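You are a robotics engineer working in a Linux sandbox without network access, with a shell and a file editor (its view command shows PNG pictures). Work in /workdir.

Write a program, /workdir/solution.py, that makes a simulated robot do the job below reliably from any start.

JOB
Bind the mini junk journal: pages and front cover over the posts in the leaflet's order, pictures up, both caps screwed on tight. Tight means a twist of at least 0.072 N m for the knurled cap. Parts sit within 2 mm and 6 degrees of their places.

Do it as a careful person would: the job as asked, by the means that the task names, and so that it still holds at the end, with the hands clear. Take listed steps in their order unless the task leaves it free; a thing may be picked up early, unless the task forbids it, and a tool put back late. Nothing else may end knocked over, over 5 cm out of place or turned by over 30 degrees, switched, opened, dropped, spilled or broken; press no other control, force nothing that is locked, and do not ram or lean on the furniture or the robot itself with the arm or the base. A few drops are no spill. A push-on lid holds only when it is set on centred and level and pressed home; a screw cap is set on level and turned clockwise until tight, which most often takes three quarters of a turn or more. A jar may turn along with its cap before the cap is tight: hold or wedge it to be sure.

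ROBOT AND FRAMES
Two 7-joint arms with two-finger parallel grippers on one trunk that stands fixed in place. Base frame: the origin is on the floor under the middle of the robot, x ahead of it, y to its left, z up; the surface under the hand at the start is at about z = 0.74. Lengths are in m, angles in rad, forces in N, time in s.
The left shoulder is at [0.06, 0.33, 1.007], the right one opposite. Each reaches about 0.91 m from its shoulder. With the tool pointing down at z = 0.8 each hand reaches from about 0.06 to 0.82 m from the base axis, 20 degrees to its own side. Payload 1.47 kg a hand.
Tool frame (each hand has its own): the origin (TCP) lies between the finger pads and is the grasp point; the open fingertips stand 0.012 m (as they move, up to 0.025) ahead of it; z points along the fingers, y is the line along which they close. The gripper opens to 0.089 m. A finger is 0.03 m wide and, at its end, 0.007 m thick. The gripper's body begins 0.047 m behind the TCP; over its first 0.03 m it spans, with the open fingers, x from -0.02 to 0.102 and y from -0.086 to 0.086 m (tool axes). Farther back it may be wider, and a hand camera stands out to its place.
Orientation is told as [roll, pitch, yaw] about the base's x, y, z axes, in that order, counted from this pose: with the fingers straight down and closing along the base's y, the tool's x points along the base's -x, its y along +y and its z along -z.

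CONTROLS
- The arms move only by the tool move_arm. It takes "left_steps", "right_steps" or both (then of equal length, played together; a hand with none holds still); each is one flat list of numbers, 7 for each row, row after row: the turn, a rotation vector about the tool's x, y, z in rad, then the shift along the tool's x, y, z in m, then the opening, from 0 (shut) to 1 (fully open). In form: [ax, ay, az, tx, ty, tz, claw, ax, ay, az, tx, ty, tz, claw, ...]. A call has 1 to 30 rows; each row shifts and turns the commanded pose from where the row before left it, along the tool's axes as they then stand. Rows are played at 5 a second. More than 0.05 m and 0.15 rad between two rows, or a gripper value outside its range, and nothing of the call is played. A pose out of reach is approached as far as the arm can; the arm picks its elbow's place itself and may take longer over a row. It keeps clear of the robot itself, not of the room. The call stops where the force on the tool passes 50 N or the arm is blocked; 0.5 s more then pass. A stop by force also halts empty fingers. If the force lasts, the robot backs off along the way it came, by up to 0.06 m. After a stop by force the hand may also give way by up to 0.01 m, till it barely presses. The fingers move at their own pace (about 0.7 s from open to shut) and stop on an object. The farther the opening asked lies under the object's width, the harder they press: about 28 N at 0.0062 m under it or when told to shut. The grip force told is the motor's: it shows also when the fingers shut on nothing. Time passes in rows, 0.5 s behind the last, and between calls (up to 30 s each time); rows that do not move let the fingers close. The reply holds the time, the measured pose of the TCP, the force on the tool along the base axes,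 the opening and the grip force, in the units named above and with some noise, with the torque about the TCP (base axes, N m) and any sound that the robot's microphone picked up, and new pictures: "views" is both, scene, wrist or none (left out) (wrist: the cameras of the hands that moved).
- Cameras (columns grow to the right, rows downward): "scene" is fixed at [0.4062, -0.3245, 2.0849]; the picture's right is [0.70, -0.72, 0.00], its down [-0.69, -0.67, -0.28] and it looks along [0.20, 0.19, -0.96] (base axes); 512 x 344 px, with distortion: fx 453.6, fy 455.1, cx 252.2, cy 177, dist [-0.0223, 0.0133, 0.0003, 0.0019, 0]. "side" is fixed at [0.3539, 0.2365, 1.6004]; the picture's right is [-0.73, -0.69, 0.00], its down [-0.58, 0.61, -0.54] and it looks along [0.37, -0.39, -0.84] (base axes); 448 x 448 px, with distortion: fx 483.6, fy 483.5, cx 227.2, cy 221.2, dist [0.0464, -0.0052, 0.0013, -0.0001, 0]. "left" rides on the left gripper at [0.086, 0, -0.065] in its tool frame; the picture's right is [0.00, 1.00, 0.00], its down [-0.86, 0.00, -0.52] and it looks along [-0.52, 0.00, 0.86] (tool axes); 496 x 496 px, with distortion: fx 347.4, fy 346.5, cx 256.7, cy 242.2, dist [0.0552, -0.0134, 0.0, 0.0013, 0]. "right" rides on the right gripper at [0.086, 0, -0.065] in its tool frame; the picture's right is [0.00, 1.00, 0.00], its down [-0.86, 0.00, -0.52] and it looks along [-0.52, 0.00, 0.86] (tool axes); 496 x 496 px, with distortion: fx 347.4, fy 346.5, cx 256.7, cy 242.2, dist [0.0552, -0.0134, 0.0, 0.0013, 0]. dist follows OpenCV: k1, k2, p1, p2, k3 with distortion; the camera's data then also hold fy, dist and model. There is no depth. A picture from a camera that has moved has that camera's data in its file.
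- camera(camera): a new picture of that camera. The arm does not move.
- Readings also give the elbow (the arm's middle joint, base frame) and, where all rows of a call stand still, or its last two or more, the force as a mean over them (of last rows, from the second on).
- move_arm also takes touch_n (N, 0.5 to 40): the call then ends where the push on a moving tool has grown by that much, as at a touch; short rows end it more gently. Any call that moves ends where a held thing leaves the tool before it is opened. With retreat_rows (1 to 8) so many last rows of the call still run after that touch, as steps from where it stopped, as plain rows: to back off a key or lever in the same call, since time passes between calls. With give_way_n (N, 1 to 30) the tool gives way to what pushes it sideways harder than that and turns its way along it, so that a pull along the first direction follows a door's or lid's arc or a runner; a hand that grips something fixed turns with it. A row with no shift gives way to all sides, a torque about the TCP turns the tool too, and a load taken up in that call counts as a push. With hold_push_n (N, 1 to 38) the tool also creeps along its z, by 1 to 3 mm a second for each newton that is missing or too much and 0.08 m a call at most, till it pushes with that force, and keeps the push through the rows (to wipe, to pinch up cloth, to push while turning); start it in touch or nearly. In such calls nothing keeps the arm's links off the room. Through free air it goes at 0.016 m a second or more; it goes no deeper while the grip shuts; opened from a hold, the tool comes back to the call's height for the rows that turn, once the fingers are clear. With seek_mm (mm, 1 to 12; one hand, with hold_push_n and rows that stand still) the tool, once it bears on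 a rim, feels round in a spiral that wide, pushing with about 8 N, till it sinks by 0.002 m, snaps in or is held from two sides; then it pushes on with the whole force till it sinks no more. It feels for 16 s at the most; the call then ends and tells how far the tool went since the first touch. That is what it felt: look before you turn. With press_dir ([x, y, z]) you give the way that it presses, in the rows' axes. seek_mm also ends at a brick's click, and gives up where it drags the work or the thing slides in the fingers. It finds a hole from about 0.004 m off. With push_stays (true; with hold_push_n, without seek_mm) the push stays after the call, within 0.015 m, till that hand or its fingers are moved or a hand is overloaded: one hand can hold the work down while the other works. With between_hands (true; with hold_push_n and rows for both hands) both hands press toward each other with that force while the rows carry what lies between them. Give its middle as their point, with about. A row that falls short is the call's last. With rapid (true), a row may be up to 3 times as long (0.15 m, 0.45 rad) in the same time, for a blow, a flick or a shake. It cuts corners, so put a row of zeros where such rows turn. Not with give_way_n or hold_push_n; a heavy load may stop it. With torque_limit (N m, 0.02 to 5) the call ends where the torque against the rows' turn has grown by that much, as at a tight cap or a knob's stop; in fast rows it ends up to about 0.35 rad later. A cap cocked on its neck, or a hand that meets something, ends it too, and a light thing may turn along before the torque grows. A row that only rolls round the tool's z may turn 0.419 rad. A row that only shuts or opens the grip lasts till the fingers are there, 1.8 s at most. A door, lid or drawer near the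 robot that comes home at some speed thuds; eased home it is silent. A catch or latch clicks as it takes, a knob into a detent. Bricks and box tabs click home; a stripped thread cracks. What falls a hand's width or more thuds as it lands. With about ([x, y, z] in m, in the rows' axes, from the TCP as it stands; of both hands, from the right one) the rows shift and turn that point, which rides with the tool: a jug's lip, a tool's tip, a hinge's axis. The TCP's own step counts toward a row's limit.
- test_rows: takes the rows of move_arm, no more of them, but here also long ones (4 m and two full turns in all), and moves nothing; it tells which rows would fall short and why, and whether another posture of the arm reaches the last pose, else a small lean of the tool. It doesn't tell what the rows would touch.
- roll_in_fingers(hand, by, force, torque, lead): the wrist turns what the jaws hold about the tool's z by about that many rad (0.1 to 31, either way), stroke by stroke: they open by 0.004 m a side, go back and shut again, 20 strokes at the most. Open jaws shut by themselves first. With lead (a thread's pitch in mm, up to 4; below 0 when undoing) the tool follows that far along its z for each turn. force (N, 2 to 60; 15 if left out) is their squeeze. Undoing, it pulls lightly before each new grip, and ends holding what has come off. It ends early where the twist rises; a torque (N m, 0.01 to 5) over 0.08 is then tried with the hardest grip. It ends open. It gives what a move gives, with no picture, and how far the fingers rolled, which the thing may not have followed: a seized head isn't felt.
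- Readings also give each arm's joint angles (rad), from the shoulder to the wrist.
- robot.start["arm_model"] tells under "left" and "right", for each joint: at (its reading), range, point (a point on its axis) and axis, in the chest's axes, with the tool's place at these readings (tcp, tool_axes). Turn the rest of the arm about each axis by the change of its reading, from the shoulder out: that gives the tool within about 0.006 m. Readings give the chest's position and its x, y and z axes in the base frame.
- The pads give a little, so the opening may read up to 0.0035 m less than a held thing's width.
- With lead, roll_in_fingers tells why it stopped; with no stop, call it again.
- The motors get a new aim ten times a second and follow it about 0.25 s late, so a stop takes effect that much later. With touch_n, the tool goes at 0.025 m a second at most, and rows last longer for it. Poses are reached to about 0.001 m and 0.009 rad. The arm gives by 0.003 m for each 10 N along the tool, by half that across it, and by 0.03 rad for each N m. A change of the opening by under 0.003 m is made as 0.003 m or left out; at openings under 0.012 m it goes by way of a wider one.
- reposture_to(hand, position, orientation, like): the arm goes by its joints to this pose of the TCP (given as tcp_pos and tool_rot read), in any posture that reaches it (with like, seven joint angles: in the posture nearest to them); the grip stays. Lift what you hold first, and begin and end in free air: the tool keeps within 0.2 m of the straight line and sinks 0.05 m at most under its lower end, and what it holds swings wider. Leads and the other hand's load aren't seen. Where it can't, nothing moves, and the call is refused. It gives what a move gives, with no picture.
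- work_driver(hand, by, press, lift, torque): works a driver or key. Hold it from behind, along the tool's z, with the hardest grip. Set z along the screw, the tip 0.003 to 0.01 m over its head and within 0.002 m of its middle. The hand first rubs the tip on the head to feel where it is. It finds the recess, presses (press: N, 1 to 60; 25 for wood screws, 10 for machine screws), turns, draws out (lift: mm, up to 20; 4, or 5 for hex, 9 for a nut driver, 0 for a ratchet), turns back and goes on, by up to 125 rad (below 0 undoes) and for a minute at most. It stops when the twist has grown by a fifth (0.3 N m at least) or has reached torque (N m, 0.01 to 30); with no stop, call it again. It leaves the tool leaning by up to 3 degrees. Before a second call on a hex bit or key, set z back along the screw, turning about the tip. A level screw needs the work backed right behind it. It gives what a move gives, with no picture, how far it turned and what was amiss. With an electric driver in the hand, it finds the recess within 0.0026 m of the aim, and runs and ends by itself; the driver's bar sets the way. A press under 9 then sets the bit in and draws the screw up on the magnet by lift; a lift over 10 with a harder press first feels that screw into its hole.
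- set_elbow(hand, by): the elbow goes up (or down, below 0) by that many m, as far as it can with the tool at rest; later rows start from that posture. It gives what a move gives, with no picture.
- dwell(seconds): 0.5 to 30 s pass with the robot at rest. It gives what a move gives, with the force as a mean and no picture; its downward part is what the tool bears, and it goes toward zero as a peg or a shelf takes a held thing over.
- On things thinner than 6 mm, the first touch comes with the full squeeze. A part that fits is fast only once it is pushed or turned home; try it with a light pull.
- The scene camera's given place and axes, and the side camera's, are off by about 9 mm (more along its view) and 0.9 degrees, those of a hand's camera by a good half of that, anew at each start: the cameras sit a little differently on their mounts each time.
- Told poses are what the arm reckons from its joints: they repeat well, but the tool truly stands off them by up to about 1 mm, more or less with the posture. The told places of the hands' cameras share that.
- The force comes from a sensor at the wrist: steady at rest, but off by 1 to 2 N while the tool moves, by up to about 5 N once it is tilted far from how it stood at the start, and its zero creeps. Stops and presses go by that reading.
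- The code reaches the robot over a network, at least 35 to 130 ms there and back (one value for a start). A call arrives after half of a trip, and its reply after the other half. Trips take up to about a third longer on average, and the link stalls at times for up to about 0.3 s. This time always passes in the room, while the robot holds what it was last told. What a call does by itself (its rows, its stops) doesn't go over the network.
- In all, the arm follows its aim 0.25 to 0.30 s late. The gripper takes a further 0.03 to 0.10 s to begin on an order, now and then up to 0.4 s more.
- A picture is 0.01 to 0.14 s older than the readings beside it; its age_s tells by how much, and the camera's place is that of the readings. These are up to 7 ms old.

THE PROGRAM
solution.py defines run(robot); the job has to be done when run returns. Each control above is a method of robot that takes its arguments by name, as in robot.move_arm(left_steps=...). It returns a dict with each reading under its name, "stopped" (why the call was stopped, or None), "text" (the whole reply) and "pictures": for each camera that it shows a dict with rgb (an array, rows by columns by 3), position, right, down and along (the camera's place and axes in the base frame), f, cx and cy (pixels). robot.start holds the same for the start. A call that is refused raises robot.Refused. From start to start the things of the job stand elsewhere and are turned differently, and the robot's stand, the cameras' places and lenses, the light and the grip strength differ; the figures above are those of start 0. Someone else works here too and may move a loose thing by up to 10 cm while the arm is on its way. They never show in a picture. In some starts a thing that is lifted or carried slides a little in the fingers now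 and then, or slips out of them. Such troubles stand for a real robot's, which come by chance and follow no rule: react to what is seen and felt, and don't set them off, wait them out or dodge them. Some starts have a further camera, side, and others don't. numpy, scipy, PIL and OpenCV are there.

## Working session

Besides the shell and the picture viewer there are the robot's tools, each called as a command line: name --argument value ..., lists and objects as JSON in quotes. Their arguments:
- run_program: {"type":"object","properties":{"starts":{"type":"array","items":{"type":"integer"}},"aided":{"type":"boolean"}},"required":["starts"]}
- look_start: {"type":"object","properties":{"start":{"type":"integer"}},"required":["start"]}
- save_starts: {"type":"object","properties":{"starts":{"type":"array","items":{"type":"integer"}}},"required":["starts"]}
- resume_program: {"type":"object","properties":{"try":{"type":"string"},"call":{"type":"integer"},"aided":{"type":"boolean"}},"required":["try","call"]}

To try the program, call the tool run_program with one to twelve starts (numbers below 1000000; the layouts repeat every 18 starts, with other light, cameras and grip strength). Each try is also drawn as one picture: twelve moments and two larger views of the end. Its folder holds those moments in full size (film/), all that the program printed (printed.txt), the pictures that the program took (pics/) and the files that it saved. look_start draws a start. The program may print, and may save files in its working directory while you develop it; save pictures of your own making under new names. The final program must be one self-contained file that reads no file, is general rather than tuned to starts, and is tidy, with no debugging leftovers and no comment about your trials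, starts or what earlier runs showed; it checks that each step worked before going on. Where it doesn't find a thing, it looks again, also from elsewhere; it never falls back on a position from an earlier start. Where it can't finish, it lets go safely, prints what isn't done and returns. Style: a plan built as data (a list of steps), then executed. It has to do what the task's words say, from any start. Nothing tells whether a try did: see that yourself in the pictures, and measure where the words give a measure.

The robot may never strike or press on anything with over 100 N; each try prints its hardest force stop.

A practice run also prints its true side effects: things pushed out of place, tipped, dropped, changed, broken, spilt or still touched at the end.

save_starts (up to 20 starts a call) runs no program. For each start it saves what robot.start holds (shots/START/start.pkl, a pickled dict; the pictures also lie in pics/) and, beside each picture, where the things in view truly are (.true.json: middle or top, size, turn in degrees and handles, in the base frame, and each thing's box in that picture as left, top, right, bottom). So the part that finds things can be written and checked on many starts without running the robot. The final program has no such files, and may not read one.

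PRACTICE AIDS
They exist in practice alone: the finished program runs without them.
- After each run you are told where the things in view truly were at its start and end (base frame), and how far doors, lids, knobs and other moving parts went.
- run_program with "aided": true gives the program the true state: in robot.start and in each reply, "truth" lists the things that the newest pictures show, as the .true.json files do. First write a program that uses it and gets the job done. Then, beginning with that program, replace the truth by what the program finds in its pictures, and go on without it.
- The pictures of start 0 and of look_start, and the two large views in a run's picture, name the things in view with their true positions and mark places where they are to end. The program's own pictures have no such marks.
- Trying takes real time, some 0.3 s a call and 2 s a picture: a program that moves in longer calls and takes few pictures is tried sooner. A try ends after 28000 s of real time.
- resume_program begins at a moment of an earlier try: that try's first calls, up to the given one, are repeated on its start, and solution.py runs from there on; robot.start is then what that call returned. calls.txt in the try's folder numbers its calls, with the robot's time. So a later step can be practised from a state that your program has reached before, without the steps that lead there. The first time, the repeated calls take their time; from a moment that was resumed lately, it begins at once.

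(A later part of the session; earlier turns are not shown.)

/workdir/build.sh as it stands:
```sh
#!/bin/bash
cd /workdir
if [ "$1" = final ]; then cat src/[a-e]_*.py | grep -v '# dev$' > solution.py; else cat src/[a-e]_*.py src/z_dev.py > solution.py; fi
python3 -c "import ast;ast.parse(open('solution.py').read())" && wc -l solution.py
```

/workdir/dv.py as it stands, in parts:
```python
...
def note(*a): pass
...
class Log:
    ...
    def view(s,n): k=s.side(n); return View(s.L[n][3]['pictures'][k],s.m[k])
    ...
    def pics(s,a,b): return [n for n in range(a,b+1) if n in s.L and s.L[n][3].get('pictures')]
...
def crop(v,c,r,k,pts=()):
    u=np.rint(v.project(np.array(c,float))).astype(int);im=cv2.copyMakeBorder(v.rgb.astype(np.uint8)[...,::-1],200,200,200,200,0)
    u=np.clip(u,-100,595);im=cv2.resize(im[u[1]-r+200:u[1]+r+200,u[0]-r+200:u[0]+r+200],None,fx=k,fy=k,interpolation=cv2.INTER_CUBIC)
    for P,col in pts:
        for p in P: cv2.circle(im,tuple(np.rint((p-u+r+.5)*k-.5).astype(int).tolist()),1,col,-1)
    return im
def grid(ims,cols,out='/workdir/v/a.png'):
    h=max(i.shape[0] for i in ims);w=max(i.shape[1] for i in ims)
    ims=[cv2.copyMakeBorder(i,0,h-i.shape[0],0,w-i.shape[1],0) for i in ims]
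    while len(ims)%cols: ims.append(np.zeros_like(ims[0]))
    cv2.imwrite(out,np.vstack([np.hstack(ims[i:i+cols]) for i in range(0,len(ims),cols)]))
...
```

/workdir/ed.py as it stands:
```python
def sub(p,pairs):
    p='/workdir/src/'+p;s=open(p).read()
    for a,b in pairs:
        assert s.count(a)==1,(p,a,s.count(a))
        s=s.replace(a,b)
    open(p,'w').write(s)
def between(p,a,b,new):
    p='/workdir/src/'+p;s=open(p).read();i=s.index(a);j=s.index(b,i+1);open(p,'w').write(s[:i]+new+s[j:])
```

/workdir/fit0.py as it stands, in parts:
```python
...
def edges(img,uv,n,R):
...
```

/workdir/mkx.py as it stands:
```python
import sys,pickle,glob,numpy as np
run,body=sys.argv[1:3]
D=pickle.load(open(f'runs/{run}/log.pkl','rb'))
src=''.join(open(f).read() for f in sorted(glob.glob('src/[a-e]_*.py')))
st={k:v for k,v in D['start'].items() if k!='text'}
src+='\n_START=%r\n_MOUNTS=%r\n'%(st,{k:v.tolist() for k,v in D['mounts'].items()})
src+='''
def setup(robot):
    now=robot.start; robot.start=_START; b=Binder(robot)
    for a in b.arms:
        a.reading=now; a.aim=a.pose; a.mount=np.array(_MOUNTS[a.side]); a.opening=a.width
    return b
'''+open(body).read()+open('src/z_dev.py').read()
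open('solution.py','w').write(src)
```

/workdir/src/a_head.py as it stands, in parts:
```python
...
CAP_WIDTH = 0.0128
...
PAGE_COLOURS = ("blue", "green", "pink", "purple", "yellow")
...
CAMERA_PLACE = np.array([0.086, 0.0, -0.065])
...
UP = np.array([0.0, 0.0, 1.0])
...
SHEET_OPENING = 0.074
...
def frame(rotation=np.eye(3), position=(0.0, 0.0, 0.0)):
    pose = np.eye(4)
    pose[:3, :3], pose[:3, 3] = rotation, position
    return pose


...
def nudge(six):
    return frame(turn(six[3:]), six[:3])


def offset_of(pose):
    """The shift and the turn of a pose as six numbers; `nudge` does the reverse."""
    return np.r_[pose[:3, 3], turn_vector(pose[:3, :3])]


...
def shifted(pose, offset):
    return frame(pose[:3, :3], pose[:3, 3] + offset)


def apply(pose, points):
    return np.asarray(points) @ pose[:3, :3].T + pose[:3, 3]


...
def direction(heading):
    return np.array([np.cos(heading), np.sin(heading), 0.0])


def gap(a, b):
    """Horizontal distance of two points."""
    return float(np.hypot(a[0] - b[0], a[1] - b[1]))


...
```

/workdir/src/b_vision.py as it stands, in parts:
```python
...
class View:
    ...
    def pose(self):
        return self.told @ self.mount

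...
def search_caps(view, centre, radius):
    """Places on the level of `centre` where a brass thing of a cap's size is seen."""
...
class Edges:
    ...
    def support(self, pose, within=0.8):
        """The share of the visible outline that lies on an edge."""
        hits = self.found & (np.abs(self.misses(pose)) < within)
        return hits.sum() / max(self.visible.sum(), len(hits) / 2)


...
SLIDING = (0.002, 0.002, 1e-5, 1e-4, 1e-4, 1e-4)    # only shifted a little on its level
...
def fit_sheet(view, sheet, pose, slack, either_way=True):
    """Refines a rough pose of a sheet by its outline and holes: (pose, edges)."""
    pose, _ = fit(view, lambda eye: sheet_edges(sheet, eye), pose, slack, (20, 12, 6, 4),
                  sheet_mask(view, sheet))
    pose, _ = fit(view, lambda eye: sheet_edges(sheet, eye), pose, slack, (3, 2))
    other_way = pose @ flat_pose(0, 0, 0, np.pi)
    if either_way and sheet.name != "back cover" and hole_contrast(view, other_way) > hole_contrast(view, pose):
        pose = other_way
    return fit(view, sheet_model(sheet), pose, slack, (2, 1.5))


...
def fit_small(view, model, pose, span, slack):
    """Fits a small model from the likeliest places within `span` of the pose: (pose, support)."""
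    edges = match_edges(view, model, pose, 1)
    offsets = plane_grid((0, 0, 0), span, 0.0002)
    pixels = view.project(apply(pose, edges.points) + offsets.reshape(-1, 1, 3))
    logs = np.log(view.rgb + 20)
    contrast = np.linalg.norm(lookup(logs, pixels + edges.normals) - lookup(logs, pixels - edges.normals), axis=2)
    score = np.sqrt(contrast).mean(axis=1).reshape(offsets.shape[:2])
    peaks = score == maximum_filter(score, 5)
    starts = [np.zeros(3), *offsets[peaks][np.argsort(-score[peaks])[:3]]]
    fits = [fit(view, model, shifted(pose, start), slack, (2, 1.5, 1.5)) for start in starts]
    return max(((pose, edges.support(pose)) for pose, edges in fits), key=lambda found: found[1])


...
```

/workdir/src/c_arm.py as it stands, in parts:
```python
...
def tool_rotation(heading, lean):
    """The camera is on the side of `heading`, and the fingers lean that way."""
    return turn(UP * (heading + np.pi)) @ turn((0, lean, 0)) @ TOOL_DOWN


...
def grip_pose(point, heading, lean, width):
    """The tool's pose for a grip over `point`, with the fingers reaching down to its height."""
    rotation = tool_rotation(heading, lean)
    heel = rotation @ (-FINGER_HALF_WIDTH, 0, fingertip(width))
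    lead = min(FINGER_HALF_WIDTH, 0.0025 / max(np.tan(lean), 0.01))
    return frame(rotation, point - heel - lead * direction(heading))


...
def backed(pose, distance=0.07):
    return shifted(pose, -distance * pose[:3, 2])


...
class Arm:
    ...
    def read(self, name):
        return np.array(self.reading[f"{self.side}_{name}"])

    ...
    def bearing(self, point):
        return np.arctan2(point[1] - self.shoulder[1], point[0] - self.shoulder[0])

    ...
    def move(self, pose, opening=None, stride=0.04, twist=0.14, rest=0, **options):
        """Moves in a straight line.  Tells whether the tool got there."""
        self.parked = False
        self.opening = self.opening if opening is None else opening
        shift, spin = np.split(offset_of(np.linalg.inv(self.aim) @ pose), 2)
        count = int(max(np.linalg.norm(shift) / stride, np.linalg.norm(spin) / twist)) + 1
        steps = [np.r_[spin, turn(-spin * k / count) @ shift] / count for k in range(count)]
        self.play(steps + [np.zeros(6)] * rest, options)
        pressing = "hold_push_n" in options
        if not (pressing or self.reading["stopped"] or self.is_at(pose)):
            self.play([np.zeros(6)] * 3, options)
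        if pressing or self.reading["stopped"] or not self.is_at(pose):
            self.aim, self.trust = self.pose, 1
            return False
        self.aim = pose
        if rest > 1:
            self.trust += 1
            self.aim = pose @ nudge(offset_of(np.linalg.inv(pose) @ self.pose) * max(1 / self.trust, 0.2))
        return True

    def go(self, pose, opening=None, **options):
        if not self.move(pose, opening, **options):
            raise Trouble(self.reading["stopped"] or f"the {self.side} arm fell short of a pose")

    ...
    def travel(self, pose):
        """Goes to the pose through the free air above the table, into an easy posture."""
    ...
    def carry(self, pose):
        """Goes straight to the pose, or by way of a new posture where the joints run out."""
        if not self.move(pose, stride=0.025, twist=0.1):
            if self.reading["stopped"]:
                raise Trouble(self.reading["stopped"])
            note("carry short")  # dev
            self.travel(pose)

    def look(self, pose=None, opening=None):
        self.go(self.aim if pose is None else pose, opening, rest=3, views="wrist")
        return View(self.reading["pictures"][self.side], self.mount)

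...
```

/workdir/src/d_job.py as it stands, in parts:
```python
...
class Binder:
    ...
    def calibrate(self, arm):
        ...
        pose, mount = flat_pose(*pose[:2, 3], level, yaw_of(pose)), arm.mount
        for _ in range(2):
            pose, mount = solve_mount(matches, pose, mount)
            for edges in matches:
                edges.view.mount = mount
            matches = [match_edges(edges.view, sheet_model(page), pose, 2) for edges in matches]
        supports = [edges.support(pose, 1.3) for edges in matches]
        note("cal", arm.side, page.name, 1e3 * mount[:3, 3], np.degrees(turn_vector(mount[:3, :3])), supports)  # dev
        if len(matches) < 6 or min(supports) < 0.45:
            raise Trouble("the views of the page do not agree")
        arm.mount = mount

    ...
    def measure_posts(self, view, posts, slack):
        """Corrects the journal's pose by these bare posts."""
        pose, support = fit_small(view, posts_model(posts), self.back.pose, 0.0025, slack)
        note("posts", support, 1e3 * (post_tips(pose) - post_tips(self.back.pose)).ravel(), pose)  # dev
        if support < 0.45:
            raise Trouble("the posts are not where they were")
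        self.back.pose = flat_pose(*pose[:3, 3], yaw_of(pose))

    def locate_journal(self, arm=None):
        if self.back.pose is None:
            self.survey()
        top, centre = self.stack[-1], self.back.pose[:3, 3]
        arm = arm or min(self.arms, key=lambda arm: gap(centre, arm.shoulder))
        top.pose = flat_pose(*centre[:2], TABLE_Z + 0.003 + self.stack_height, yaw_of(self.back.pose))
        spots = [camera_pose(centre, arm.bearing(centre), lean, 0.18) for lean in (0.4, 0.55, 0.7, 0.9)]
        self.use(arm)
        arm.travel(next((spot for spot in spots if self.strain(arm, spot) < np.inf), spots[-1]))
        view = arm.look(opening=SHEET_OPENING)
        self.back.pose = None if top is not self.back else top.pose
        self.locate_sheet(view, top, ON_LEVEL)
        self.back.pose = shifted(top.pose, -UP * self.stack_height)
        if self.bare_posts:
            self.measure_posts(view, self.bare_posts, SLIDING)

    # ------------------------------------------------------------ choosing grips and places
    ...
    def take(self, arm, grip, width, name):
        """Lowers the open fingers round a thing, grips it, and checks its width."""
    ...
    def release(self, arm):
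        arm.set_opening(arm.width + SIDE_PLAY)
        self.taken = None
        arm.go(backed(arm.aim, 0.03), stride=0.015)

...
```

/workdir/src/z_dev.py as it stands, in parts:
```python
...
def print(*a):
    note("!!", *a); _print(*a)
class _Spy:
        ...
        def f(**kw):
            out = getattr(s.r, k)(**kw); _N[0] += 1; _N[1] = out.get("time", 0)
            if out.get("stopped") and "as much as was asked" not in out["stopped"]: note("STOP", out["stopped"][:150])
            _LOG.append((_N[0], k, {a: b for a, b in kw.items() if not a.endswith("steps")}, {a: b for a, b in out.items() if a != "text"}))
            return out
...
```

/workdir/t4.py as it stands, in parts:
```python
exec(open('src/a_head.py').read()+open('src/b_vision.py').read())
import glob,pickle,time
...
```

```bash
cd /workdir && python3 - <<'E'
from ed import *
sub('d_job.py',[
("if len(matches) < 6 or min(supports) < 0.45:","if sum(support > 0.6 for support in supports) < 5:"),
("""        if self.bare_posts:
            self.measure_posts(view, self.bare_posts, SLIDING)
""",""),
])
sub('b_vision.py',[
('if either_way and sheet.name != "back cover" and hole','if either_way and sheet.colour in PAGE_COLOURS and hole'),
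('''    return max(((pose, edges.support(pose)) for pose, edges in fits), key=lambda found: found[1])
''','''    fitted, edges = max(fits, key=lambda f: f[1].support(f[0]) - 0.3 * gap(f[0][:3, 3], pose[:3, 3]) / span)
    return fitted, edges.support(fitted)
'''),
])
E
python3 t8.py | head -6; ./build.sh
```

```text
0 246 0.5897435897435898 [0.53 0.25 0.  ] cap 0.7692307692307693 0.38461538461538464 [-0.2  0.5  0. ]
0 251 0.6666666666666666 [0.84 0.12 0.  ] cap 0.7948717948717948 0.3974358974358974 [-0.16  0.91  0.  ]
0 256 0.9487179487179487 [1.02 0.2  0.  ] cap 0.7435897435897436 0.3717948717948718 [-0.39  0.59  0.  ]
0 271 0.8717948717948718 [1.96 0.46 0.  ] cap 0.8205128205128205 0.4230769230769231 [-1.07  0.91  0.  ]
3 230 0.8974358974358975 [-0.1  -0.21  0.  ] cap 0.717948717948718 0.38461538461538464 [-0.63 -0.36 -0.2 ]
6 232 0.7708333333333334 [-0.05  0.18  0.  ] cap 0.8409090909090909 0.5945945945945946 [ 0.53 -0.26  0.36]
1425 solution.py
```

run_program --starts '[10,11,12,15,16,19,20,21]'

```text
start 10: the program ran to its end; ended at 937 s after 489 calls; force stops 0; side effects: none; picture: runs/019_start10/film.png
truly, at the start (base frame, m): back cover middle [0.751, -0.153, 0.752], turned -88.0 degrees; blue journal page middle [0.655, -0.427, 0.759], turned -107.0 degrees; yellow journal page middle [0.591, 0.034, 0.759], turned -118.0 degrees; green journal page middle [0.627, -0.518, 0.759], turned -107.0 degrees; pink journal page middle [0.681, 0.201, 0.759], turned -118.0 degrees; purple journal page middle [0.683, -0.336, 0.759], turned -107.0 degrees; front cover middle [0.639, 0.116, 0.759], turned -118.0 degrees; knurled cap middle [0.742, -0.083, 0.747], turned 159.0 degrees; knurled cap middle [0.782, -0.297, 0.747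], turned -50.0 degrees; drying board middle [0.639, 0.116, 0.749], turned -118.0 degrees
truly, at the end (base frame, m): back cover middle [0.663, -0.125, 0.752], turned 89.0 degrees; blue journal page middle [0.667, -0.126, 0.744], turned 89.0 degrees; yellow journal page middle [0.667, -0.126, 0.746], turned 89.0 degrees; green journal page middle [0.667, -0.125, 0.748], turned 89.0 degrees; pink journal page middle [0.667, -0.126, 0.75], turned 89.0 degrees; purple journal page middle [0.667, -0.126, 0.752], turned 89.0 degrees; front cover middle [0.663, -0.126, 0.754], turned 89.0 degrees; knurled cap middle [0.693, -0.145, 0.762], turned 176.0 degrees; knurled cap middle [0.633, -0.144, 0.762], turned 155.0 degrees; drying board middle [0.659, -0.428, 0.749], turned -107.0 degrees
screw the second cap tight: the right arm fell short of a pose
The journal is bound.

start 11: the program ran to its end; ended at 926 s after 454 calls; force stops 0; side effects: none; picture: runs/019_start11/film.png
truly, at the start (base frame, m): back cover middle [0.723, -0.074, 0.752], turned -132.0 degrees; blue journal page middle [0.649, -0.286, 0.759], turned -72.0 degrees; yellow journal page middle [0.661, 0.077, 0.759], turned -87.0 degrees; green journal page middle [0.678, -0.376, 0.759], turned -72.0 degrees; pink journal page middle [0.652, 0.267, 0.759], turned -87.0 degrees; purple journal page middle [0.621, -0.195, 0.759], turned -72.0 degrees; front cover middle [0.66, 0.172, 0.759], turned -87.0 degrees; knurled cap middle [0.765, 0.075, 0.747], turned 157.0 degrees; knurled cap middle [0.762, -0.224, 0.747], turned 157.0 degrees; drying board middle [0.653, -0.284, 0.749], turned -72.0 degrees; drying board middle [0.66, 0.172, 0.749], turned -87.0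 degrees
truly, at the end (base frame, m): back cover middle [0.668, -0.081, 0.752], turned 84.0 degrees; blue journal page middle [0.672, -0.081, 0.744], turned 85.0 degrees; yellow journal page middle [0.672, -0.081, 0.746], turned 84.0 degrees; green journal page middle [0.672, -0.081, 0.748], turned 85.0 degrees; pink journal page middle [0.672, -0.081, 0.75], turned 84.0 degrees; purple journal page middle [0.672, -0.081, 0.752], turned 85.0 degrees; front cover middle [0.668, -0.081, 0.754], turned 84.0 degrees; knurled cap middle [0.696, -0.103, 0.762], turned 159.0 degrees; knurled cap middle [0.637, -0.097, 0.762], turned 7.0 degrees; drying board middle [0.653, -0.284, 0.749], turned -72.0 degrees; drying board middle [0.66, 0.172, 0.749], turned -87.0 degrees
screw the second cap tight: the right arm fell short of a pose
The journal is bound.

start 12: the program ran to its end; ended at 903 s after 458 calls; force stops 0; side effects: none; picture: runs/019_start12/film.png
truly, at the start (base frame, m): back cover middle [0.653, -0.075, 0.752], turned 81.0 degrees; blue journal page middle [0.623, -0.368, 0.759], turned -66.0 degrees; yellow journal page middle [0.685, 0.042, 0.759], turned -64.0 degrees; green journal page middle [0.661, -0.455, 0.759], turned -66.0 degrees; pink journal page middle [0.6, 0.213, 0.759], turned -64.0 degrees; purple journal page middle [0.585, -0.281, 0.759], turned -66.0 degrees; front cover middle [0.646, 0.129, 0.759], turned -64.0 degrees; knurled cap middle [0.747, -0.074, 0.747], turned -123.0 degrees; knurled cap middle [0.758, -0.231, 0.747], turned -56.0 degrees; drying board middle [0.646, 0.129, 0.749], turned -64.0 degrees; drying board middle [0.626, -0.366, 0.749], turned -66.0 degrees
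truly, at the end (base frame, m): back cover middle [0.67, -0.079, 0.752], turned 86.0 degrees; blue journal page middle [0.674, -0.079, 0.744], turned 86.0 degrees; yellow journal page middle [0.674, -0.079, 0.746], turned 86.0 degrees; green journal page middle [0.674, -0.079, 0.748], turned 86.0 degrees; pink journal page middle [0.674, -0.079, 0.75], turned 86.0 degrees; purple journal page middle [0.674, -0.079, 0.752], turned 86.0 degrees; front cover middle [0.67, -0.079, 0.754], turned 86.0 degrees; knurled cap middle [0.639, -0.095, 0.762], turned 72.0 degrees; knurled cap middle [0.698, -0.1, 0.762], turned -6.0 degrees; drying board middle [0.626, -0.366, 0.749], turned -66.0 degrees
screw the second cap tight: the right arm fell short of a pose
The journal is bound.

start 15: the program ran to its end; ended at 1016 s after 547 calls; force stops 0; side effects: none; picture: runs/019_start15/film.png
truly, at the start (base frame, m): back cover middle [0.705, -0.191, 0.752], turned -113.0 degrees; blue journal page middle [0.639, -0.393, 0.759], turned -72.0 degrees; yellow journal page middle [0.666, -0.048, 0.759], turned -88.0 degrees; green journal page middle [0.667, -0.483, 0.759], turned -72.0 degrees; pink journal page middle [0.659, 0.142, 0.759], turned -88.0 degrees; purple journal page middle [0.61, -0.302, 0.759], turned -72.0 degrees; front cover middle [0.666, 0.047, 0.759], turned -88.0 degrees; knurled cap middle [0.787, -0.02, 0.747], turned -158.0 degrees; knurled cap middle [0.817, -0.247, 0.747], turned -115.0 degrees; drying board middle [0.666, 0.047, 0.749], turned -88.0 degrees; drying board middle [0.642, -0.392, 0.749], turned -72.0 degrees
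truly, at the end (base frame, m): back cover middle [0.647, -0.16, 0.752], turned 89.0 degrees; blue journal page middle [0.651, -0.16, 0.744], turned 90.0 degrees; yellow journal page middle [0.65, -0.16, 0.746], turned 90.0 degrees; green journal page middle [0.65, -0.16, 0.748], turned 90.0 degrees; pink journal page middle [0.65, -0.16, 0.75], turned 90.0 degrees; purple journal page middle [0.65, -0.16, 0.752], turned 90.0 degrees; front cover middle [0.646, -0.16, 0.754], turned 90.0 degrees; knurled cap middle [0.617, -0.179, 0.762], turned 30.0 degrees; knurled cap middle [0.645, -0.257, 0.746], turned 53.0 degrees; drying board middle [0.641, -0.398, 0.749], turned -72.0 degrees; drying board middle [0.666, 0.047, 0.749], turned -88.0 degrees; leaflet middle [0.974, -0.307, 0.873], turned -98.0 degrees
set the first cap on its post: stopped in row 6 (right hand): the held thing left the tool; the commanded pose is now the measured one
set the second cap on its post: the cap does not go over the post
set the second cap on its post: the fingers met something on their way to the cap
set the second cap on its post: the cap is not between the fingers
set the second cap on its post: the cap is not between the fingers
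set the second cap on its post: the cap has shifted in the fingers
Not done: set the second cap on its post; screw the second cap tight; draw the hands clear.

start 16: the program ran to its end; ended at 907 s after 450 calls; force stops 0; side effects: none; picture: runs/019_start16/film.png
truly, at the start (base frame, m): back cover middle [0.697, -0.096, 0.752], turned -88.0 degrees; blue journal page middle [0.717, -0.304, 0.759], turned -91.0 degrees; yellow journal page middle [0.658, 0.058, 0.759], turned -76.0 degrees; green journal page middle [0.715, -0.399, 0.759], turned -91.0 degrees; pink journal page middle [0.613, 0.242, 0.759], turned -76.0 degrees; purple journal page middle [0.719, -0.209, 0.759], turned -91.0 degrees; front cover middle [0.639, 0.151, 0.759], turned -76.0 degrees; knurled cap middle [0.819, 0.052, 0.747], turned -157.0 degrees; knurled cap middle [0.806, -0.168, 0.747], turned -102.0 degrees; drying board middle [0.639, 0.151, 0.749], turned -76.0 degrees; drying board middle [0.721, -0.304, 0.749], turned -91.0 degrees
truly, at the end (base frame, m): back cover middle [0.67, -0.091, 0.752], turned 87.0 degrees; blue journal page middle [0.674, -0.091, 0.744], turned 87.0 degrees; yellow journal page middle [0.674, -0.091, 0.746], turned 87.0 degrees; green journal page middle [0.674, -0.091, 0.748], turned 87.0 degrees; pink journal page middle [0.674, -0.091, 0.75], turned 87.0 degrees; purple journal page middle [0.674, -0.091, 0.752], turned 87.0 degrees; front cover middle [0.67, -0.091, 0.754], turned 87.0 degrees; knurled cap middle [0.699, -0.111, 0.762], turned -158.0 degrees; knurled cap middle [0.639, -0.108, 0.762], turned 98.0 degrees; drying board middle [0.721, -0.304, 0.749], turned -91.0 degrees; drying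 board middle [0.639, 0.151, 0.749], turned -76.0 degrees
screw the second cap tight: the right arm fell short of a pose
The journal is bound.

start 19: the program ran to its end; ended at 898 s after 461 calls; force stops 0; side effects: none; picture: runs/019_start19/film.png
truly, at the start (base frame, m): back cover middle [0.716, -0.111, 0.752], turned -108.0 degrees; blue journal page middle [0.679, -0.299, 0.759], turned -89.0 degrees; yellow journal page middle [0.651, -0.014, 0.759], turned -86.0 degrees; green journal page middle [0.68, -0.394, 0.759], turned -89.0 degrees; pink journal page middle [0.637, 0.175, 0.759], turned -86.0 degrees; purple journal page middle [0.678, -0.204, 0.759], turned -89.0 degrees; front cover middle [0.648, 0.081, 0.759], turned -86.0 degrees; knurled cap middle [0.73, 0.123, 0.747], turned -156.0 degrees; knurled cap middle [0.783, -0.175, 0.747], turned 176.0 degrees; drying board middle [0.648, 0.081, 0.749], turned -86.0 degrees; drying board middle [0.683, -0.298, 0.749], turned -89.0 degrees
truly, at the end (base frame, m): back cover middle [0.668, -0.114, 0.752], turned 86.0 degrees; blue journal page middle [0.672, -0.114, 0.744], turned 86.0 degrees; yellow journal page middle [0.672, -0.114, 0.746], turned 86.0 degrees; green journal page middle [0.672, -0.114, 0.748], turned 86.0 degrees; pink journal page middle [0.672, -0.114, 0.75], turned 86.0 degrees; purple journal page middle [0.672, -0.115, 0.752], turned 86.0 degrees; front cover middle [0.668, -0.114, 0.754], turned 86.0 degrees; knurled cap middle [0.637, -0.131, 0.762], turned 21.0 degrees; knurled cap middle [0.697, -0.135, 0.762], turned -158.0 degrees; drying board middle [0.683, -0.298, 0.749], turned -89.0 degrees
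screw the second cap tight: the right arm fell short of a pose
The journal is bound.

start 20: the program ran to its end; ended at 897 s after 471 calls; force stops 0; side effects: none; picture: runs/019_start20/film.png
truly, at the start (base frame, m): back cover middle [0.687, -0.065, 0.752], turned -111.0 degrees; blue journal page middle [0.634, -0.293, 0.759], turned -112.0 degrees; yellow journal page middle [0.551, -0.088, 0.759], turned -89.0 degrees; green journal page middle [0.599, -0.382, 0.759], turned -112.0 degrees; pink journal page middle [0.548, 0.102, 0.759], turned -89.0 degrees; purple journal page middle [0.669, -0.205, 0.759], turned -112.0 degrees; front cover middle [0.553, 0.007, 0.759], turned -89.0 degrees; knurled cap middle [0.678, 0.097, 0.747], turned -24.0 degrees; knurled cap middle [0.75, -0.224, 0.747], turned 81.0 degrees; drying board middle [0.638, -0.295, 0.749], turned -112.0 degrees; drying board middle [0.553, 0.007, 0.749], turned -89.0 degrees
truly, at the end (base frame, m): back cover middle [0.67, -0.091, 0.752], turned 86.0 degrees; blue journal page middle [0.674, -0.091, 0.744], turned 87.0 degrees; yellow journal page middle [0.674, -0.091, 0.746], turned 86.0 degrees; green journal page middle [0.674, -0.092, 0.748], turned 86.0 degrees; pink journal page middle [0.674, -0.092, 0.75], turned 87.0 degrees; purple journal page middle [0.674, -0.092, 0.752], turned 87.0 degrees; front cover middle [0.67, -0.091, 0.754], turned 87.0 degrees; knurled cap middle [0.699, -0.112, 0.762], turned -28.0 degrees; knurled cap middle [0.639, -0.108, 0.762], turned -42.0 degrees; drying board middle [0.638, -0.295, 0.749], turned -112.0 degrees
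screw the second cap tight: the right arm fell short of a pose
screw the second cap tight: the right arm fell short of a pose
The journal is bound.

start 21: the program ran to its end; ended at 895 s after 459 calls; force stops 0; side effects: none; picture: runs/019_start21/film.png
truly, at the start (base frame, m): back cover middle [0.721, -0.204, 0.752], turned -80.0 degrees; blue journal page middle [0.651, -0.433, 0.759], turned -106.0 degrees; yellow journal page middle [0.632, -0.107, 0.759], turned -69.0 degrees; green journal page middle [0.624, -0.524, 0.759], turned -106.0 degrees; pink journal page middle [0.563, 0.07, 0.759], turned -69.0 degrees; purple journal page middle [0.677, -0.341, 0.759], turned -106.0 degrees; front cover middle [0.601, -0.017, 0.759], turned -69.0 degrees; knurled cap middle [0.717, -0.074, 0.747], turned 175.0 degrees; knurled cap middle [0.807, -0.273, 0.747], turned 175.0 degrees; drying board middle [0.601, -0.017, 0.749], turned -69.0 degrees; drying board middle [0.654, -0.434, 0.749], turned -106.0 degrees
truly, at the end (base frame, m): back cover middle [0.641, -0.223, 0.752], turned 79.0 degrees; blue journal page middle [0.645, -0.224, 0.744], turned 79.0 degrees; yellow journal page middle [0.645, -0.223, 0.746], turned 79.0 degrees; green journal page middle [0.645, -0.223, 0.748], turned 79.0 degrees; pink journal page middle [0.645, -0.223, 0.75], turned 79.0 degrees; purple journal page middle [0.645, -0.223, 0.752], turned 79.0 degrees; front cover middle [0.641, -0.223, 0.754], turned 79.0 degrees; knurled cap middle [0.608, -0.235, 0.762], turned 2.0 degrees; knurled cap middle [0.667, -0.247, 0.762], turned -165.0 degrees; drying board middle [0.654, -0.434, 0.749], turned -106.0 degrees
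The journal is bound.
```

```bash
cd /workdir && cp solution.py sol_019.py; for s in 10 11 16 20; do echo == $s; awk '/screw the second/{f=1} f' runs/019_start$s/notes.txt | grep -B4 "fell short" | cut -c1-130; done; grep -h "tight after" runs/019_*/notes.txt | awk '{printf "%s ",$NF}'; echo; grep -h "cap down" runs/019_*/notes.txt | awk '{printf "%s%s ",substr($5,1,1),$8}'; echo; grep -h "s down" runs/019_*/notes.txt | awk '{printf "%s",substr($4,1,1)}'; echo;  awk '/set the first cap/{f=1} f' runs/019_start15/notes.txt | grep -E "cap|!!" | grep -v == | cut -c1-130 | head -24
```

```text
== 10
422 798s stroke 0.0500 2.0 False 0.0000 [0.700 -2.8 0.500] 27.8
426 808s stroke 0.0500 2.0 False 0.0000 [0.900 -3.0 0.600] 27.8
430 819s stroke 0.0500 2.0 False 0.0000 [1.3 -2.6 0.200] 28.0
435 832s stroke 0.0500 2.0 False 0.0000 [1.7 -2.7 0.500] 27.9
437 834s !! screw the second cap tight: the right arm fell short of a pose
== 11
385 771s STOP stopped in row 10 (right hand): the torque grew by the amount asked; the commanded pose is now the measured one
385 771s stroke 0.0500 1.1 True 0.0200 [0.800 0.400 -0.400] 27.7
389 782s stroke 0.110 0.803 False 0.0400 [1.7 -2.1 0.600] 28.0
394 796s stroke 0.110 0.802 False 0.0400 [4.7 -2.5 -0.200] 27.9
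397 801s !! screw the second cap tight: the right arm fell short of a pose
== 16
393 786s stroke 0.0500 2.0 False 0.0100 [1.9 -1.8 1.0] 28.1
397 797s stroke 0.0500 2.0 False 0.0000 [2.8 -2.0 0.600] 28.3
401 809s stroke 0.0500 2.0 False 0.0000 [2.9 -2.4 0.700] 27.3
406 823s stroke 0.0500 2.0 False 0.0000 [2.8 -2.4 0.500] 27.8
409 830s !! screw the second cap tight: the right arm fell short of a pose
== 20
365 679s stroke 0.0500 2.0 False 0.0200 [3.7 -1.3 0.0000] 27.2
369 690s stroke 0.0500 2.0 False 0.0100 [4.3 -2.5 -0.100] 27.4
373 701s stroke 0.0500 2.0 False 0.0100 [4.1 -1.8 -0.200] 28.1
378 713s stroke 0.0500 2.0 False 0.0100 [4.4 -2.5 0.400] 28.2
381 720s !! screw the second cap tight: the right arm fell short of a pose
--
408 772s stroke 0.0500 2.0 False 0.0100 [4.2 -0.900 -0.200] 28.0
412 782s stroke 0.0500 2.0 False 0.0100 [5.0 -0.500 0.200] 27.4
416 793s stroke 0.0500 2.0 False 0.0100 [3.8 -2.1 -0.400] 28.2
421 805s stroke 0.0500 2.0 False 0.0100 [4.6 -1.9 -0.200] 27.3
424 812s !! screw the second cap tight: the right arm fell short of a pose
24.5 22.5 24.5 22.7 24.5 22.5 24.5 24.5 22.5 24.5 22.5 24.5 20.5 24.5 24.5 
T-5.3] T-5.5] T-5.1] T-5.0] T-5.0] T-5.9] T-5.4] T-0.896] T-0.796] T-0.696] T-0.796] T-0.795] T-0.796] T-0.798] T-0.797] T-0.497] T-3.0] F-5.1] T-5.3] T-5.2] T-4.9] T-3.8] T-3.2] T-4.9] 
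FFFTFTFFFFFFFFFFFTFFFFFTFTFFFFFFFFFFFFTFFTFFFFFFFFFFFFFTF
210 376s caps [0.816 -0.247 0.740] [0.786 -0.0198 0.740]
210 376s cap grip [0.816 -0.247 0.740] right 0.109 0.300
243 427s cap 0.757 <0.8160 -0.2466 0.7400 0.0>
246 434s take cap 0.0129 15.1 [0.378 0.180 -0.142] [0.400 0.500 0.400]
248 437s !! set the first cap on its post: stopped in row 6 (right hand): the held thing left the tool; the commanded pose is now 
255 451s caps [0.651 -0.254 0.740] [0.786 -0.0201 0.740]
255 451s cap grip [0.786 -0.0201 0.740] right 0.404 0.450
263 466s cap 0.905 <0.7860 -0.0189 0.7400 -0.0>
266 474s take cap 0.0129 16.7 [0.430 -0.250 0.223] [0.200 0.300 0.500]
269 479s held cap 0.622 [-0.381 -0.764 -0.187]
271 482s cap down True [0.144 0.565 -5.4] [0.900 0.300 1.1]
274 486s cap 0.959 <0.6750 -0.1399 0.7587 0.0>
285 506s cap 0.628 <0.6749 -0.1408 0.7587 -0.0>
382 736s caps [0.651 -0.255 0.740]
382 736s cap grip [0.651 -0.255 0.740] right 0.519 0.300
390 752s cap 0.608 <0.6508 -0.2554 0.7400 0.0>
393 758s take cap 0.0133 16.0 [-0.0271 -0.264 0.158] [0.200 0.300 0.400]
396 764s held cap 0.359 [0.333 -0.0302 0.103]
398 767s cap down True [-0.0251 0.165 -0.896] [0.400 0.400 0.800]
401 771s held cap 0.385 [0.382 0.237 0.118]
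403 774s cap down True [0.101 -0.273 -0.796] [0.600 0.0000 0.700]
406 778s held cap 0.436 [0.335 0.276 0.104]
408 781s cap down True [-0.0452 0.101 -0.696] [0.500 0.200 0.800]
411 784s held cap 0.538 [0.190 0.105 0.0582]
```

View /workdir/runs/019_start11/film.png

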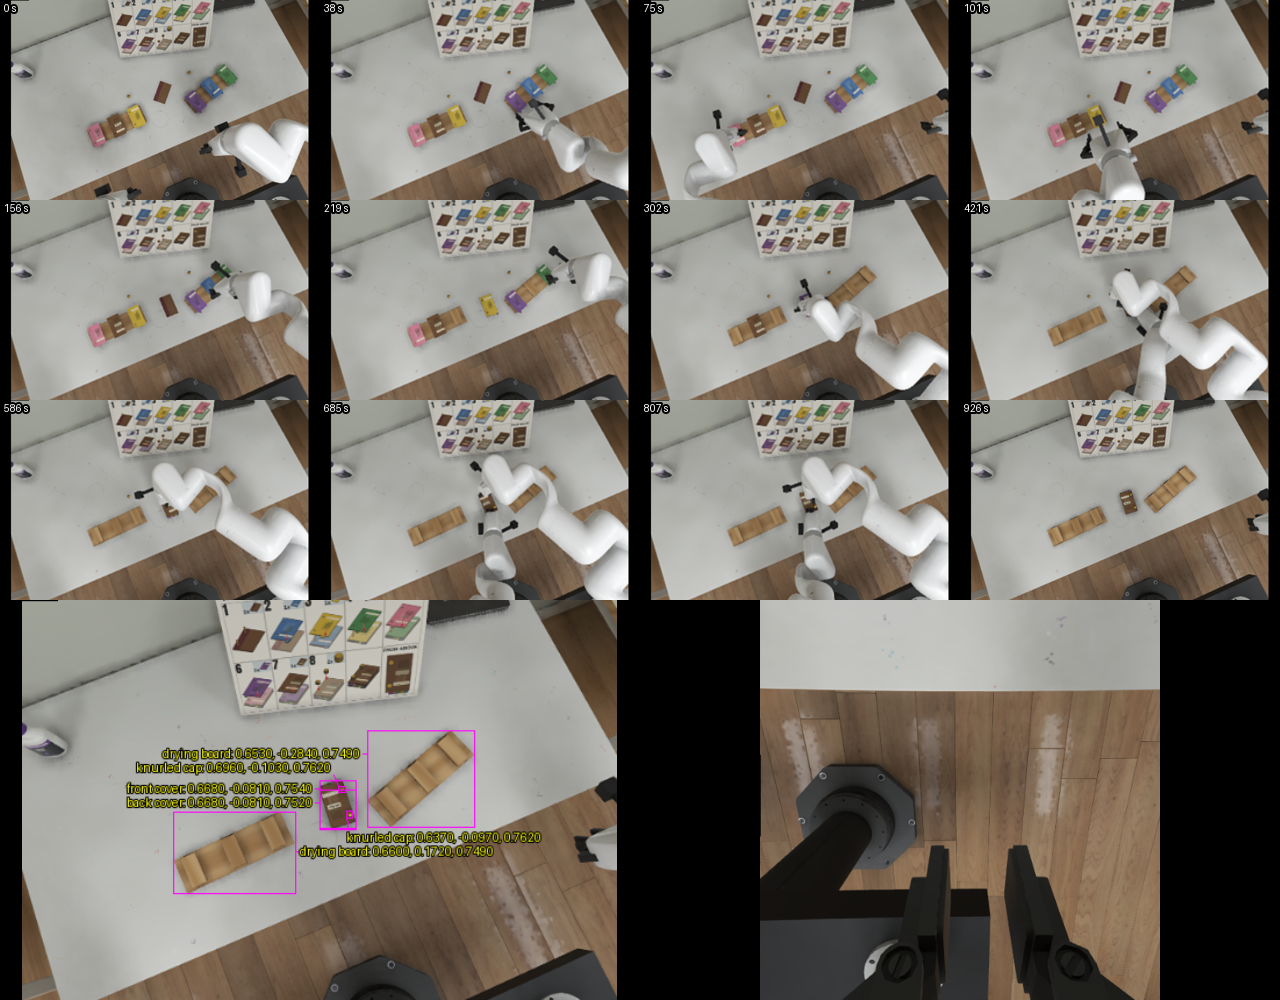

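```bash
cd /workdir && python3 - <<'E'
from ed import *
sub('c_arm.py',[('''        self.aim = pose
        if rest > 1:
            self.trust += 1
            self.aim = pose @ nudge(offset_of(np.linalg.inv(pose) @ self.pose) * max(1 / self.trust, 0.2))
        return True
''','''        self.aim = pose
        return True
'''),
('''        self.go(self.aim if pose is None else pose, opening, rest=3, views="wrist")
''','''        """Takes a picture at rest, and takes the drift out of `aim`."""
        self.go(self.aim if pose is None else pose, opening, rest=3, views="wrist")
        self.trust += 1
        self.aim = self.aim @ nudge(offset_of(np.linalg.inv(self.aim) @ self.pose) * max(1 / self.trust, 0.2))
''')])
E
cat > x1.py <<'E'
def run(robot):
    b=setup(robot); arm=b.arms[0]
    c=np.array([.651,-.255,.7465])
    def pose(heading,lean,slant,height):
        R=tool_rotation(heading,lean); eye=c+UP*height+direction(heading)*height*np.tan(slant)
        return frame(R,eye-R@CAMERA_PLACE)
    first=True
    for h,lean,sl,H in [(0,.15,0,.12),(0,0,.6,.11),(1.0,0,.6,.11),(2.0,0,.6,.11),(2.8,0,.6,.11),(1.5,.15,0,.12),(-1.0,0,.6,.11),(-2.0,0,.6,.11)]:
        (arm.travel if first or h==-1 else arm.carry)(pose(h,lean,sl,H)); first=False
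        arm.look(opening=SHEET_OPENING)
E
python3 mkx.py 019_start15 x1.py
```

```text
(no output)
```

resume_program --try "019_start15" --call 382

```text
start 15: the program ran to its end; ended at 773 s after 19 calls; force stops 0; side effects: none; picture: runs/020_start15/film.png
truly, at the start (base frame, m): back cover middle [0.705, -0.191, 0.752], turned -113.0 degrees; blue journal page middle [0.639, -0.393, 0.759], turned -72.0 degrees; yellow journal page middle [0.666, -0.048, 0.759], turned -88.0 degrees; green journal page middle [0.667, -0.483, 0.759], turned -72.0 degrees; pink journal page middle [0.659, 0.142, 0.759], turned -88.0 degrees; purple journal page middle [0.61, -0.302, 0.759], turned -72.0 degrees; front cover middle [0.666, 0.047, 0.759], turned -88.0 degrees; knurled cap middle [0.787, -0.02, 0.747], turned -158.0 degrees; knurled cap middle [0.817, -0.247, 0.747], turned -115.0 degrees; drying board middle [0.666, 0.047, 0.749], turned -88.0 degrees; drying board middle [0.642, -0.392, 0.749], turned -72.0 degrees
truly, at the end (base frame, m): back cover middle [0.623, -0.109, 0.752], turned -89.0 degrees; blue journal page middle [0.619, -0.108, 0.744], turned -90.0 degrees; yellow journal page middle [0.619, -0.108, 0.746], turned -90.0 degrees; green journal page middle [0.62, -0.108, 0.748], turned -90.0 degrees; pink journal page middle [0.62, -0.108, 0.75], turned -90.0 degrees; purple journal page middle [0.619, -0.108, 0.752], turned -90.0 degrees; front cover middle [0.62, -0.149, 0.75], turned -89.0 degrees; knurled cap middle [0.703, -0.129, 0.747], turned 16.0 degrees; knurled cap middle [0.648, -0.213, 0.747], turned -174.0 degrees; drying board middle [0.642, -0.392, 0.749], turned -72.0 degrees; drying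 board middle [0.667, 0.051, 0.749], turned -88.0 degrees; leaflet middle [0.974, -0.307, 0.873], turned -98.0 degrees
```

```bash
cd /workdir && python3 - <<'E'
from dv import *
L=Log('020_start15');ims=[crop(L.view(n),(.651,-.255,.7465),40,4) for n in L.pics(1,99)]
grid(ims,4)
E
```

```text
(no output)
```

View /workdir/v/a.png

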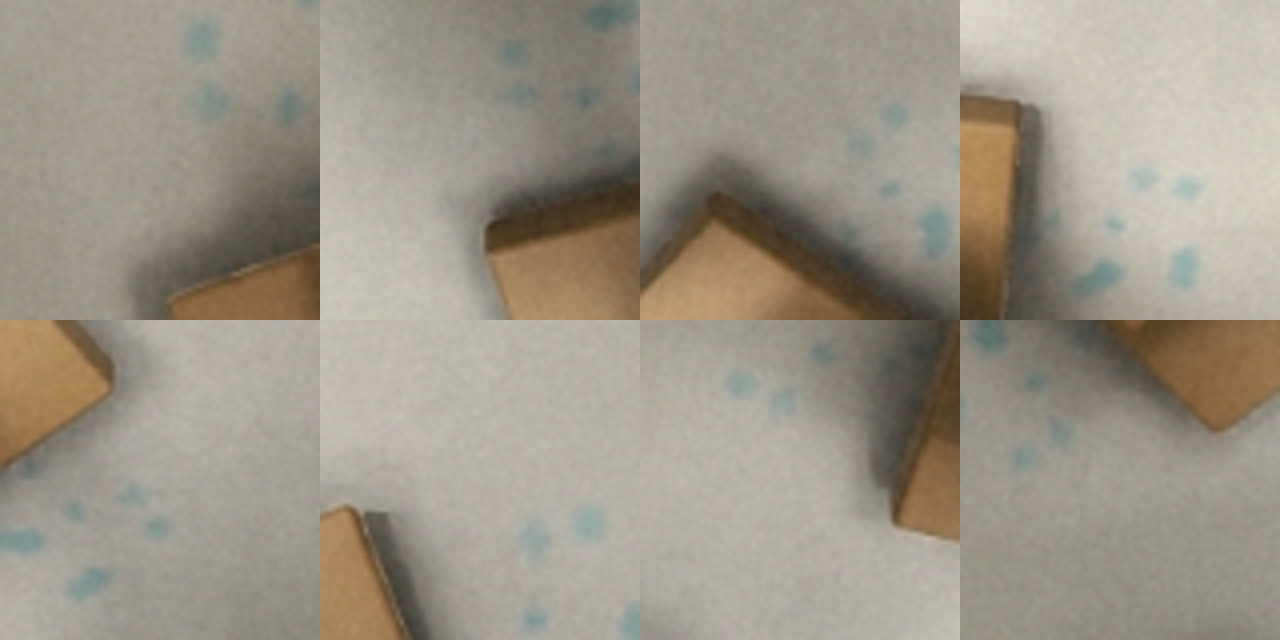

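```bash
cd /workdir && awk '/put the front/{f=1} f' runs/019_start15/notes.txt | grep -v -E "STOP|survey" | cut -c1-140 | head -28; grep -n -E "cap grip|take cap|s cap " runs/019_start16/notes.txt | head -4 | cut -c1-120
```

```text
186 333s == put the front cover over the posts
189 337s locate purple page 0.864 0.795 <0.6225 -0.1467 0.7530 -89.5>
193 344s locate front cover 0.855 0.893 <0.6651 0.0474 0.7616 -88.0>
196 350s take front cover 0.0561 16.5 [0.502 -0.0103 0.303] [0.200 0.300 0.300]
199 355s held 0.902 [-0.441 0.0550 -0.234] [-0.269 0.548 0.0081]
199 355s posts 0.910 [-0.0667 -0.275 -0.595 -0.0679 0.590 -0.595] <0.6222 -0.1465 0.7424 -90.3>
201 359s down False 9.1 [-0.0089 -0.595 -8.9] [0.300 0.300 0.100]
202 360s held 0.774 [0.136 0.103 0.239] [0.110 -0.0251 0.0211]
205 365s seated 0.804 [0.647 -0.0011 0.782] [0.417 -0.693 -0.140]
205 365s == set the first cap on its post
210 376s caps [0.816 -0.247 0.740] [0.786 -0.0198 0.740]
210 376s cap grip [0.816 -0.247 0.740] right 0.109 0.300
214 385s locate front cover 0.997 0.786 <0.6219 -0.1471 0.7560 -90.5>
218 390s locate front cover 0.993 0.786 <0.6222 -0.1473 0.7560 -90.5>
218 390s spot 0.629 <0.6440 -0.1600 0.7430 -90.0> inf
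218 390s shift right 0.384 0.393 0.0000
223 399s take journal 0.0048 26.4 [-0.328 -0.382 -0.737] [-0.200 0.300 0.300]
235 416s locate front cover 0.986 0.804 <0.6441 -0.1601 0.7560 -89.5>
235 416s spot 0.629 <0.6440 -0.1600 0.7430 -90.0> 0.640
239 421s locate front cover 0.982 0.777 <0.6440 -0.1601 0.7560 -89.6>
243 427s cap 0.757 <0.8160 -0.2466 0.7400 0.0>
246 434s take cap 0.0129 15.1 [0.378 0.180 -0.142] [0.400 0.500 0.400]
248 437s !! set the first cap on its post: stopped in row 6 (right hand): the held thing left the tool; the commanded pose is now the measur
250 440s == set the first cap on its post
255 451s caps [0.651 -0.254 0.740] [0.786 -0.0201 0.740]
255 451s cap grip [0.786 -0.0201 0.740] right 0.404 0.450
259 461s locate front cover 0.980 0.768 <0.6440 -0.1602 0.7560 -89.6>
263 466s cap 0.905 <0.7860 -0.0189 0.7400 -0.0>
80:200 350s cap grip [0.807 -0.167 0.740] right 0.215 0.300
82:208 365s cap 0.811 <0.8075 -0.1677 0.7400 0.0>
83:211 371s take cap 0.0127 15.2 [-0.575 0.0957 -0.642] [-0.300 0.500 0.500]
86:216 379s cap down True [-0.270 -0.0875 -3.0] [-0.300 0.300 0.300]
```

```bash
cd /workdir && cat > x1.py <<'E'
def vpose(c,heading,lean,slant,height):
    R=tool_rotation(heading,lean); eye=c+UP*height+direction(heading)*height*np.tan(slant)
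    return frame(R,eye-R@CAMERA_PLACE)
def views(arm,c,V):
    first=True
    for h,lean,sl,H in V:
        (arm.travel if first or h==-1 else arm.carry)(vpose(c,h,lean,sl,H)); first=False
        arm.look(opening=SHEET_OPENING)
def tip(b,arm,c,heading,spot):
    grip=grip_pose(c-UP*.0054+.009*direction(heading),heading,0,CAP_WIDTH)
    arm.travel(backed(grip)); b.take(arm,grip,CAP_WIDTH,"cap")
    held=apply(np.linalg.inv(arm.pose),c)
    arm.go(shifted(arm.aim,UP*.035),stride=.012)
    R=tool_rotation(arm.bearing(spot),1.15)
    goal=frame(R,spot+UP*.0085-R@held)
    arm.carry(shifted(goal,UP*.03))
    arm.move(shifted(goal,-UP*.002),stride=.005,touch_n=3)
    note("tip",1e3*(arm.pose-goal)[:3,3],arm.read("force"),arm.read("joint angles"),arm.width)
    arm.look()
    b.release(arm)
def find(arm,c):
    arm.travel(vpose(c,arm.bearing(c),.15,0,.13)); v=arm.look(opening=SHEET_OPENING)
    p=search_caps(v,c,.04)[0]; note("found",p); return p
def run(robot):
    b=setup(robot); arm=b.arms[0]; arm.opening=CAP_WIDTH-0.0045
    held=apply(np.linalg.inv(arm.pose),(.8075,-.1677,.7465))
    spot=np.array([.59,-.2,.74]); c=spot+UP*.0065
    arm.go(shifted(arm.aim,UP*.035),stride=.012)
    R=tool_rotation(.24,.3); goal=frame(R,c-R@held)
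    arm.carry(shifted(goal,UP*.035)); arm.move(goal,stride=.008,touch_n=3); b.release(arm)
    c=find(arm,c)
    views(arm,c,[(0.2,0,.6,.11)])
    tip(b,arm,c,.24,spot)
    c=find(arm,c)
    views(arm,c,[(0.24,0,.6,.11),(1.0,0,.6,.11),(1.8,0,.6,.11),(2.9,0,.6,.11)])
    tip(b,arm,c,.24,spot)
    c=find(arm,c)
    views(arm,c,[(0.24,0,.6,.11)])
    tip(b,arm,c,.24,spot)
    c=find(arm,c)
    views(arm,c,[(0.24,0,.6,.11)])
    tip(b,arm,c,.24,spot)
    c=find(arm,c)
E
python3 mkx.py 019_start16 x1.py
```

```text
(no output)
```

resume_program --try "019_start16" --call 211

```text
start 16: the program ran to its end; ended at 524 s after 95 calls; force stops 0; side effects: none; picture: runs/021_start16/film.png
truly, at the start (base frame, m): back cover middle [0.697, -0.096, 0.752], turned -88.0 degrees; blue journal page middle [0.717, -0.304, 0.759], turned -91.0 degrees; yellow journal page middle [0.658, 0.058, 0.759], turned -76.0 degrees; green journal page middle [0.715, -0.399, 0.759], turned -91.0 degrees; pink journal page middle [0.613, 0.242, 0.759], turned -76.0 degrees; purple journal page middle [0.719, -0.209, 0.759], turned -91.0 degrees; front cover middle [0.639, 0.151, 0.759], turned -76.0 degrees; knurled cap middle [0.819, 0.052, 0.747], turned -157.0 degrees; knurled cap middle [0.806, -0.168, 0.747], turned -102.0 degrees; drying board middle [0.639, 0.151, 0.749], turned -76.0 degrees; drying board middle [0.721, -0.304, 0.749], turned -91.0 degrees
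truly, at the end (base frame, m): back cover middle [0.656, -0.101, 0.752], turned -91.0 degrees; blue journal page middle [0.652, -0.101, 0.744], turned -91.0 degrees; yellow journal page middle [0.652, -0.101, 0.746], turned -91.0 degrees; green journal page middle [0.652, -0.101, 0.748], turned -91.0 degrees; pink journal page middle [0.653, -0.101, 0.75], turned -91.0 degrees; purple journal page middle [0.652, -0.101, 0.752], turned -91.0 degrees; front cover middle [0.656, -0.101, 0.754], turned -91.0 degrees; knurled cap middle [0.819, 0.052, 0.747], turned -157.0 degrees; knurled cap middle [0.585, -0.202, 0.747], turned -64.0 degrees; drying board middle [0.721, -0.304, 0.749], turned -91.0 degrees; drying board middle [0.639, 0.151, 0.749], turned -76.0 degrees
```

```bash
cd /workdir && grep -v STOP runs/021_start16/notes.txt | cut -c1-200 | tail -20; python3 - <<'E'
from dv import *
L=Log('021_start16');F=[(n,np.array(list(map(float,re.findall(r'[-\d.]+',t))))) for n,t in L.find('found')]
ims=[]
for n in L.pics(1,199):
    c=[p for m,p in F if m<=n][-1]
    if n-1 in [m for m,_ in L.find('tip')]: c=np.array([.59,-.2,.748])
    ims.append(crop(L.view(n),c,40,3))
print(L.pics(1,199))
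grid(ims,6)
E
```

```text
9 385s found [0.590 -0.200 0.746]
19 398s take cap 0.0127 16.1 [-0.297 0.296 -0.0126] [-0.400 0.600 0.600]
22 405s tip [-0.315 0.565 0.673] [-0.400 0.400 1.3] [0.265 0.901 -0.0210 2.4 0.0030 -1.3 0.0210] 0.0127
29 416s found [0.588 -0.201 0.746]
45 444s take cap 0.0127 15.9 [-0.249 0.0610 0.187] [-0.200 0.300 0.600]
48 451s tip [0.333 0.976 0.0270] [-0.300 0.200 1.4] [0.251 0.906 -0.0100 2.4 -0.0020 -1.3 0.0090] 0.0127
55 462s found [0.587 -0.200 0.746]
65 475s take cap 0.0127 16.0 [-0.0118 -0.176 -0.213] [-0.800 0.300 0.900]
68 481s tip [0.448 -0.376 -0.169] [-0.700 0.400 0.800] [0.260 0.902 -0.0230 2.4 -0.0030 -1.3 0.0210] 0.0127
75 493s found [0.586 -0.207 0.746]
85 507s take cap 0.0127 16.3 [-0.105 0.0660 0.0874] [0.100 0.400 0.400]
88 513s tip [0.242 -0.101 0.0114] [-0.700 0.500 1.0] [0.236 0.902 0.0020 2.4 -0.0070 -1.3 0.0000] 0.0127
95 524s found [0.586 -0.201 0.746]
[9, 13, 23, 29, 33, 35, 37, 39, 49, 55, 59, 69, 75, 79, 89, 95]
```

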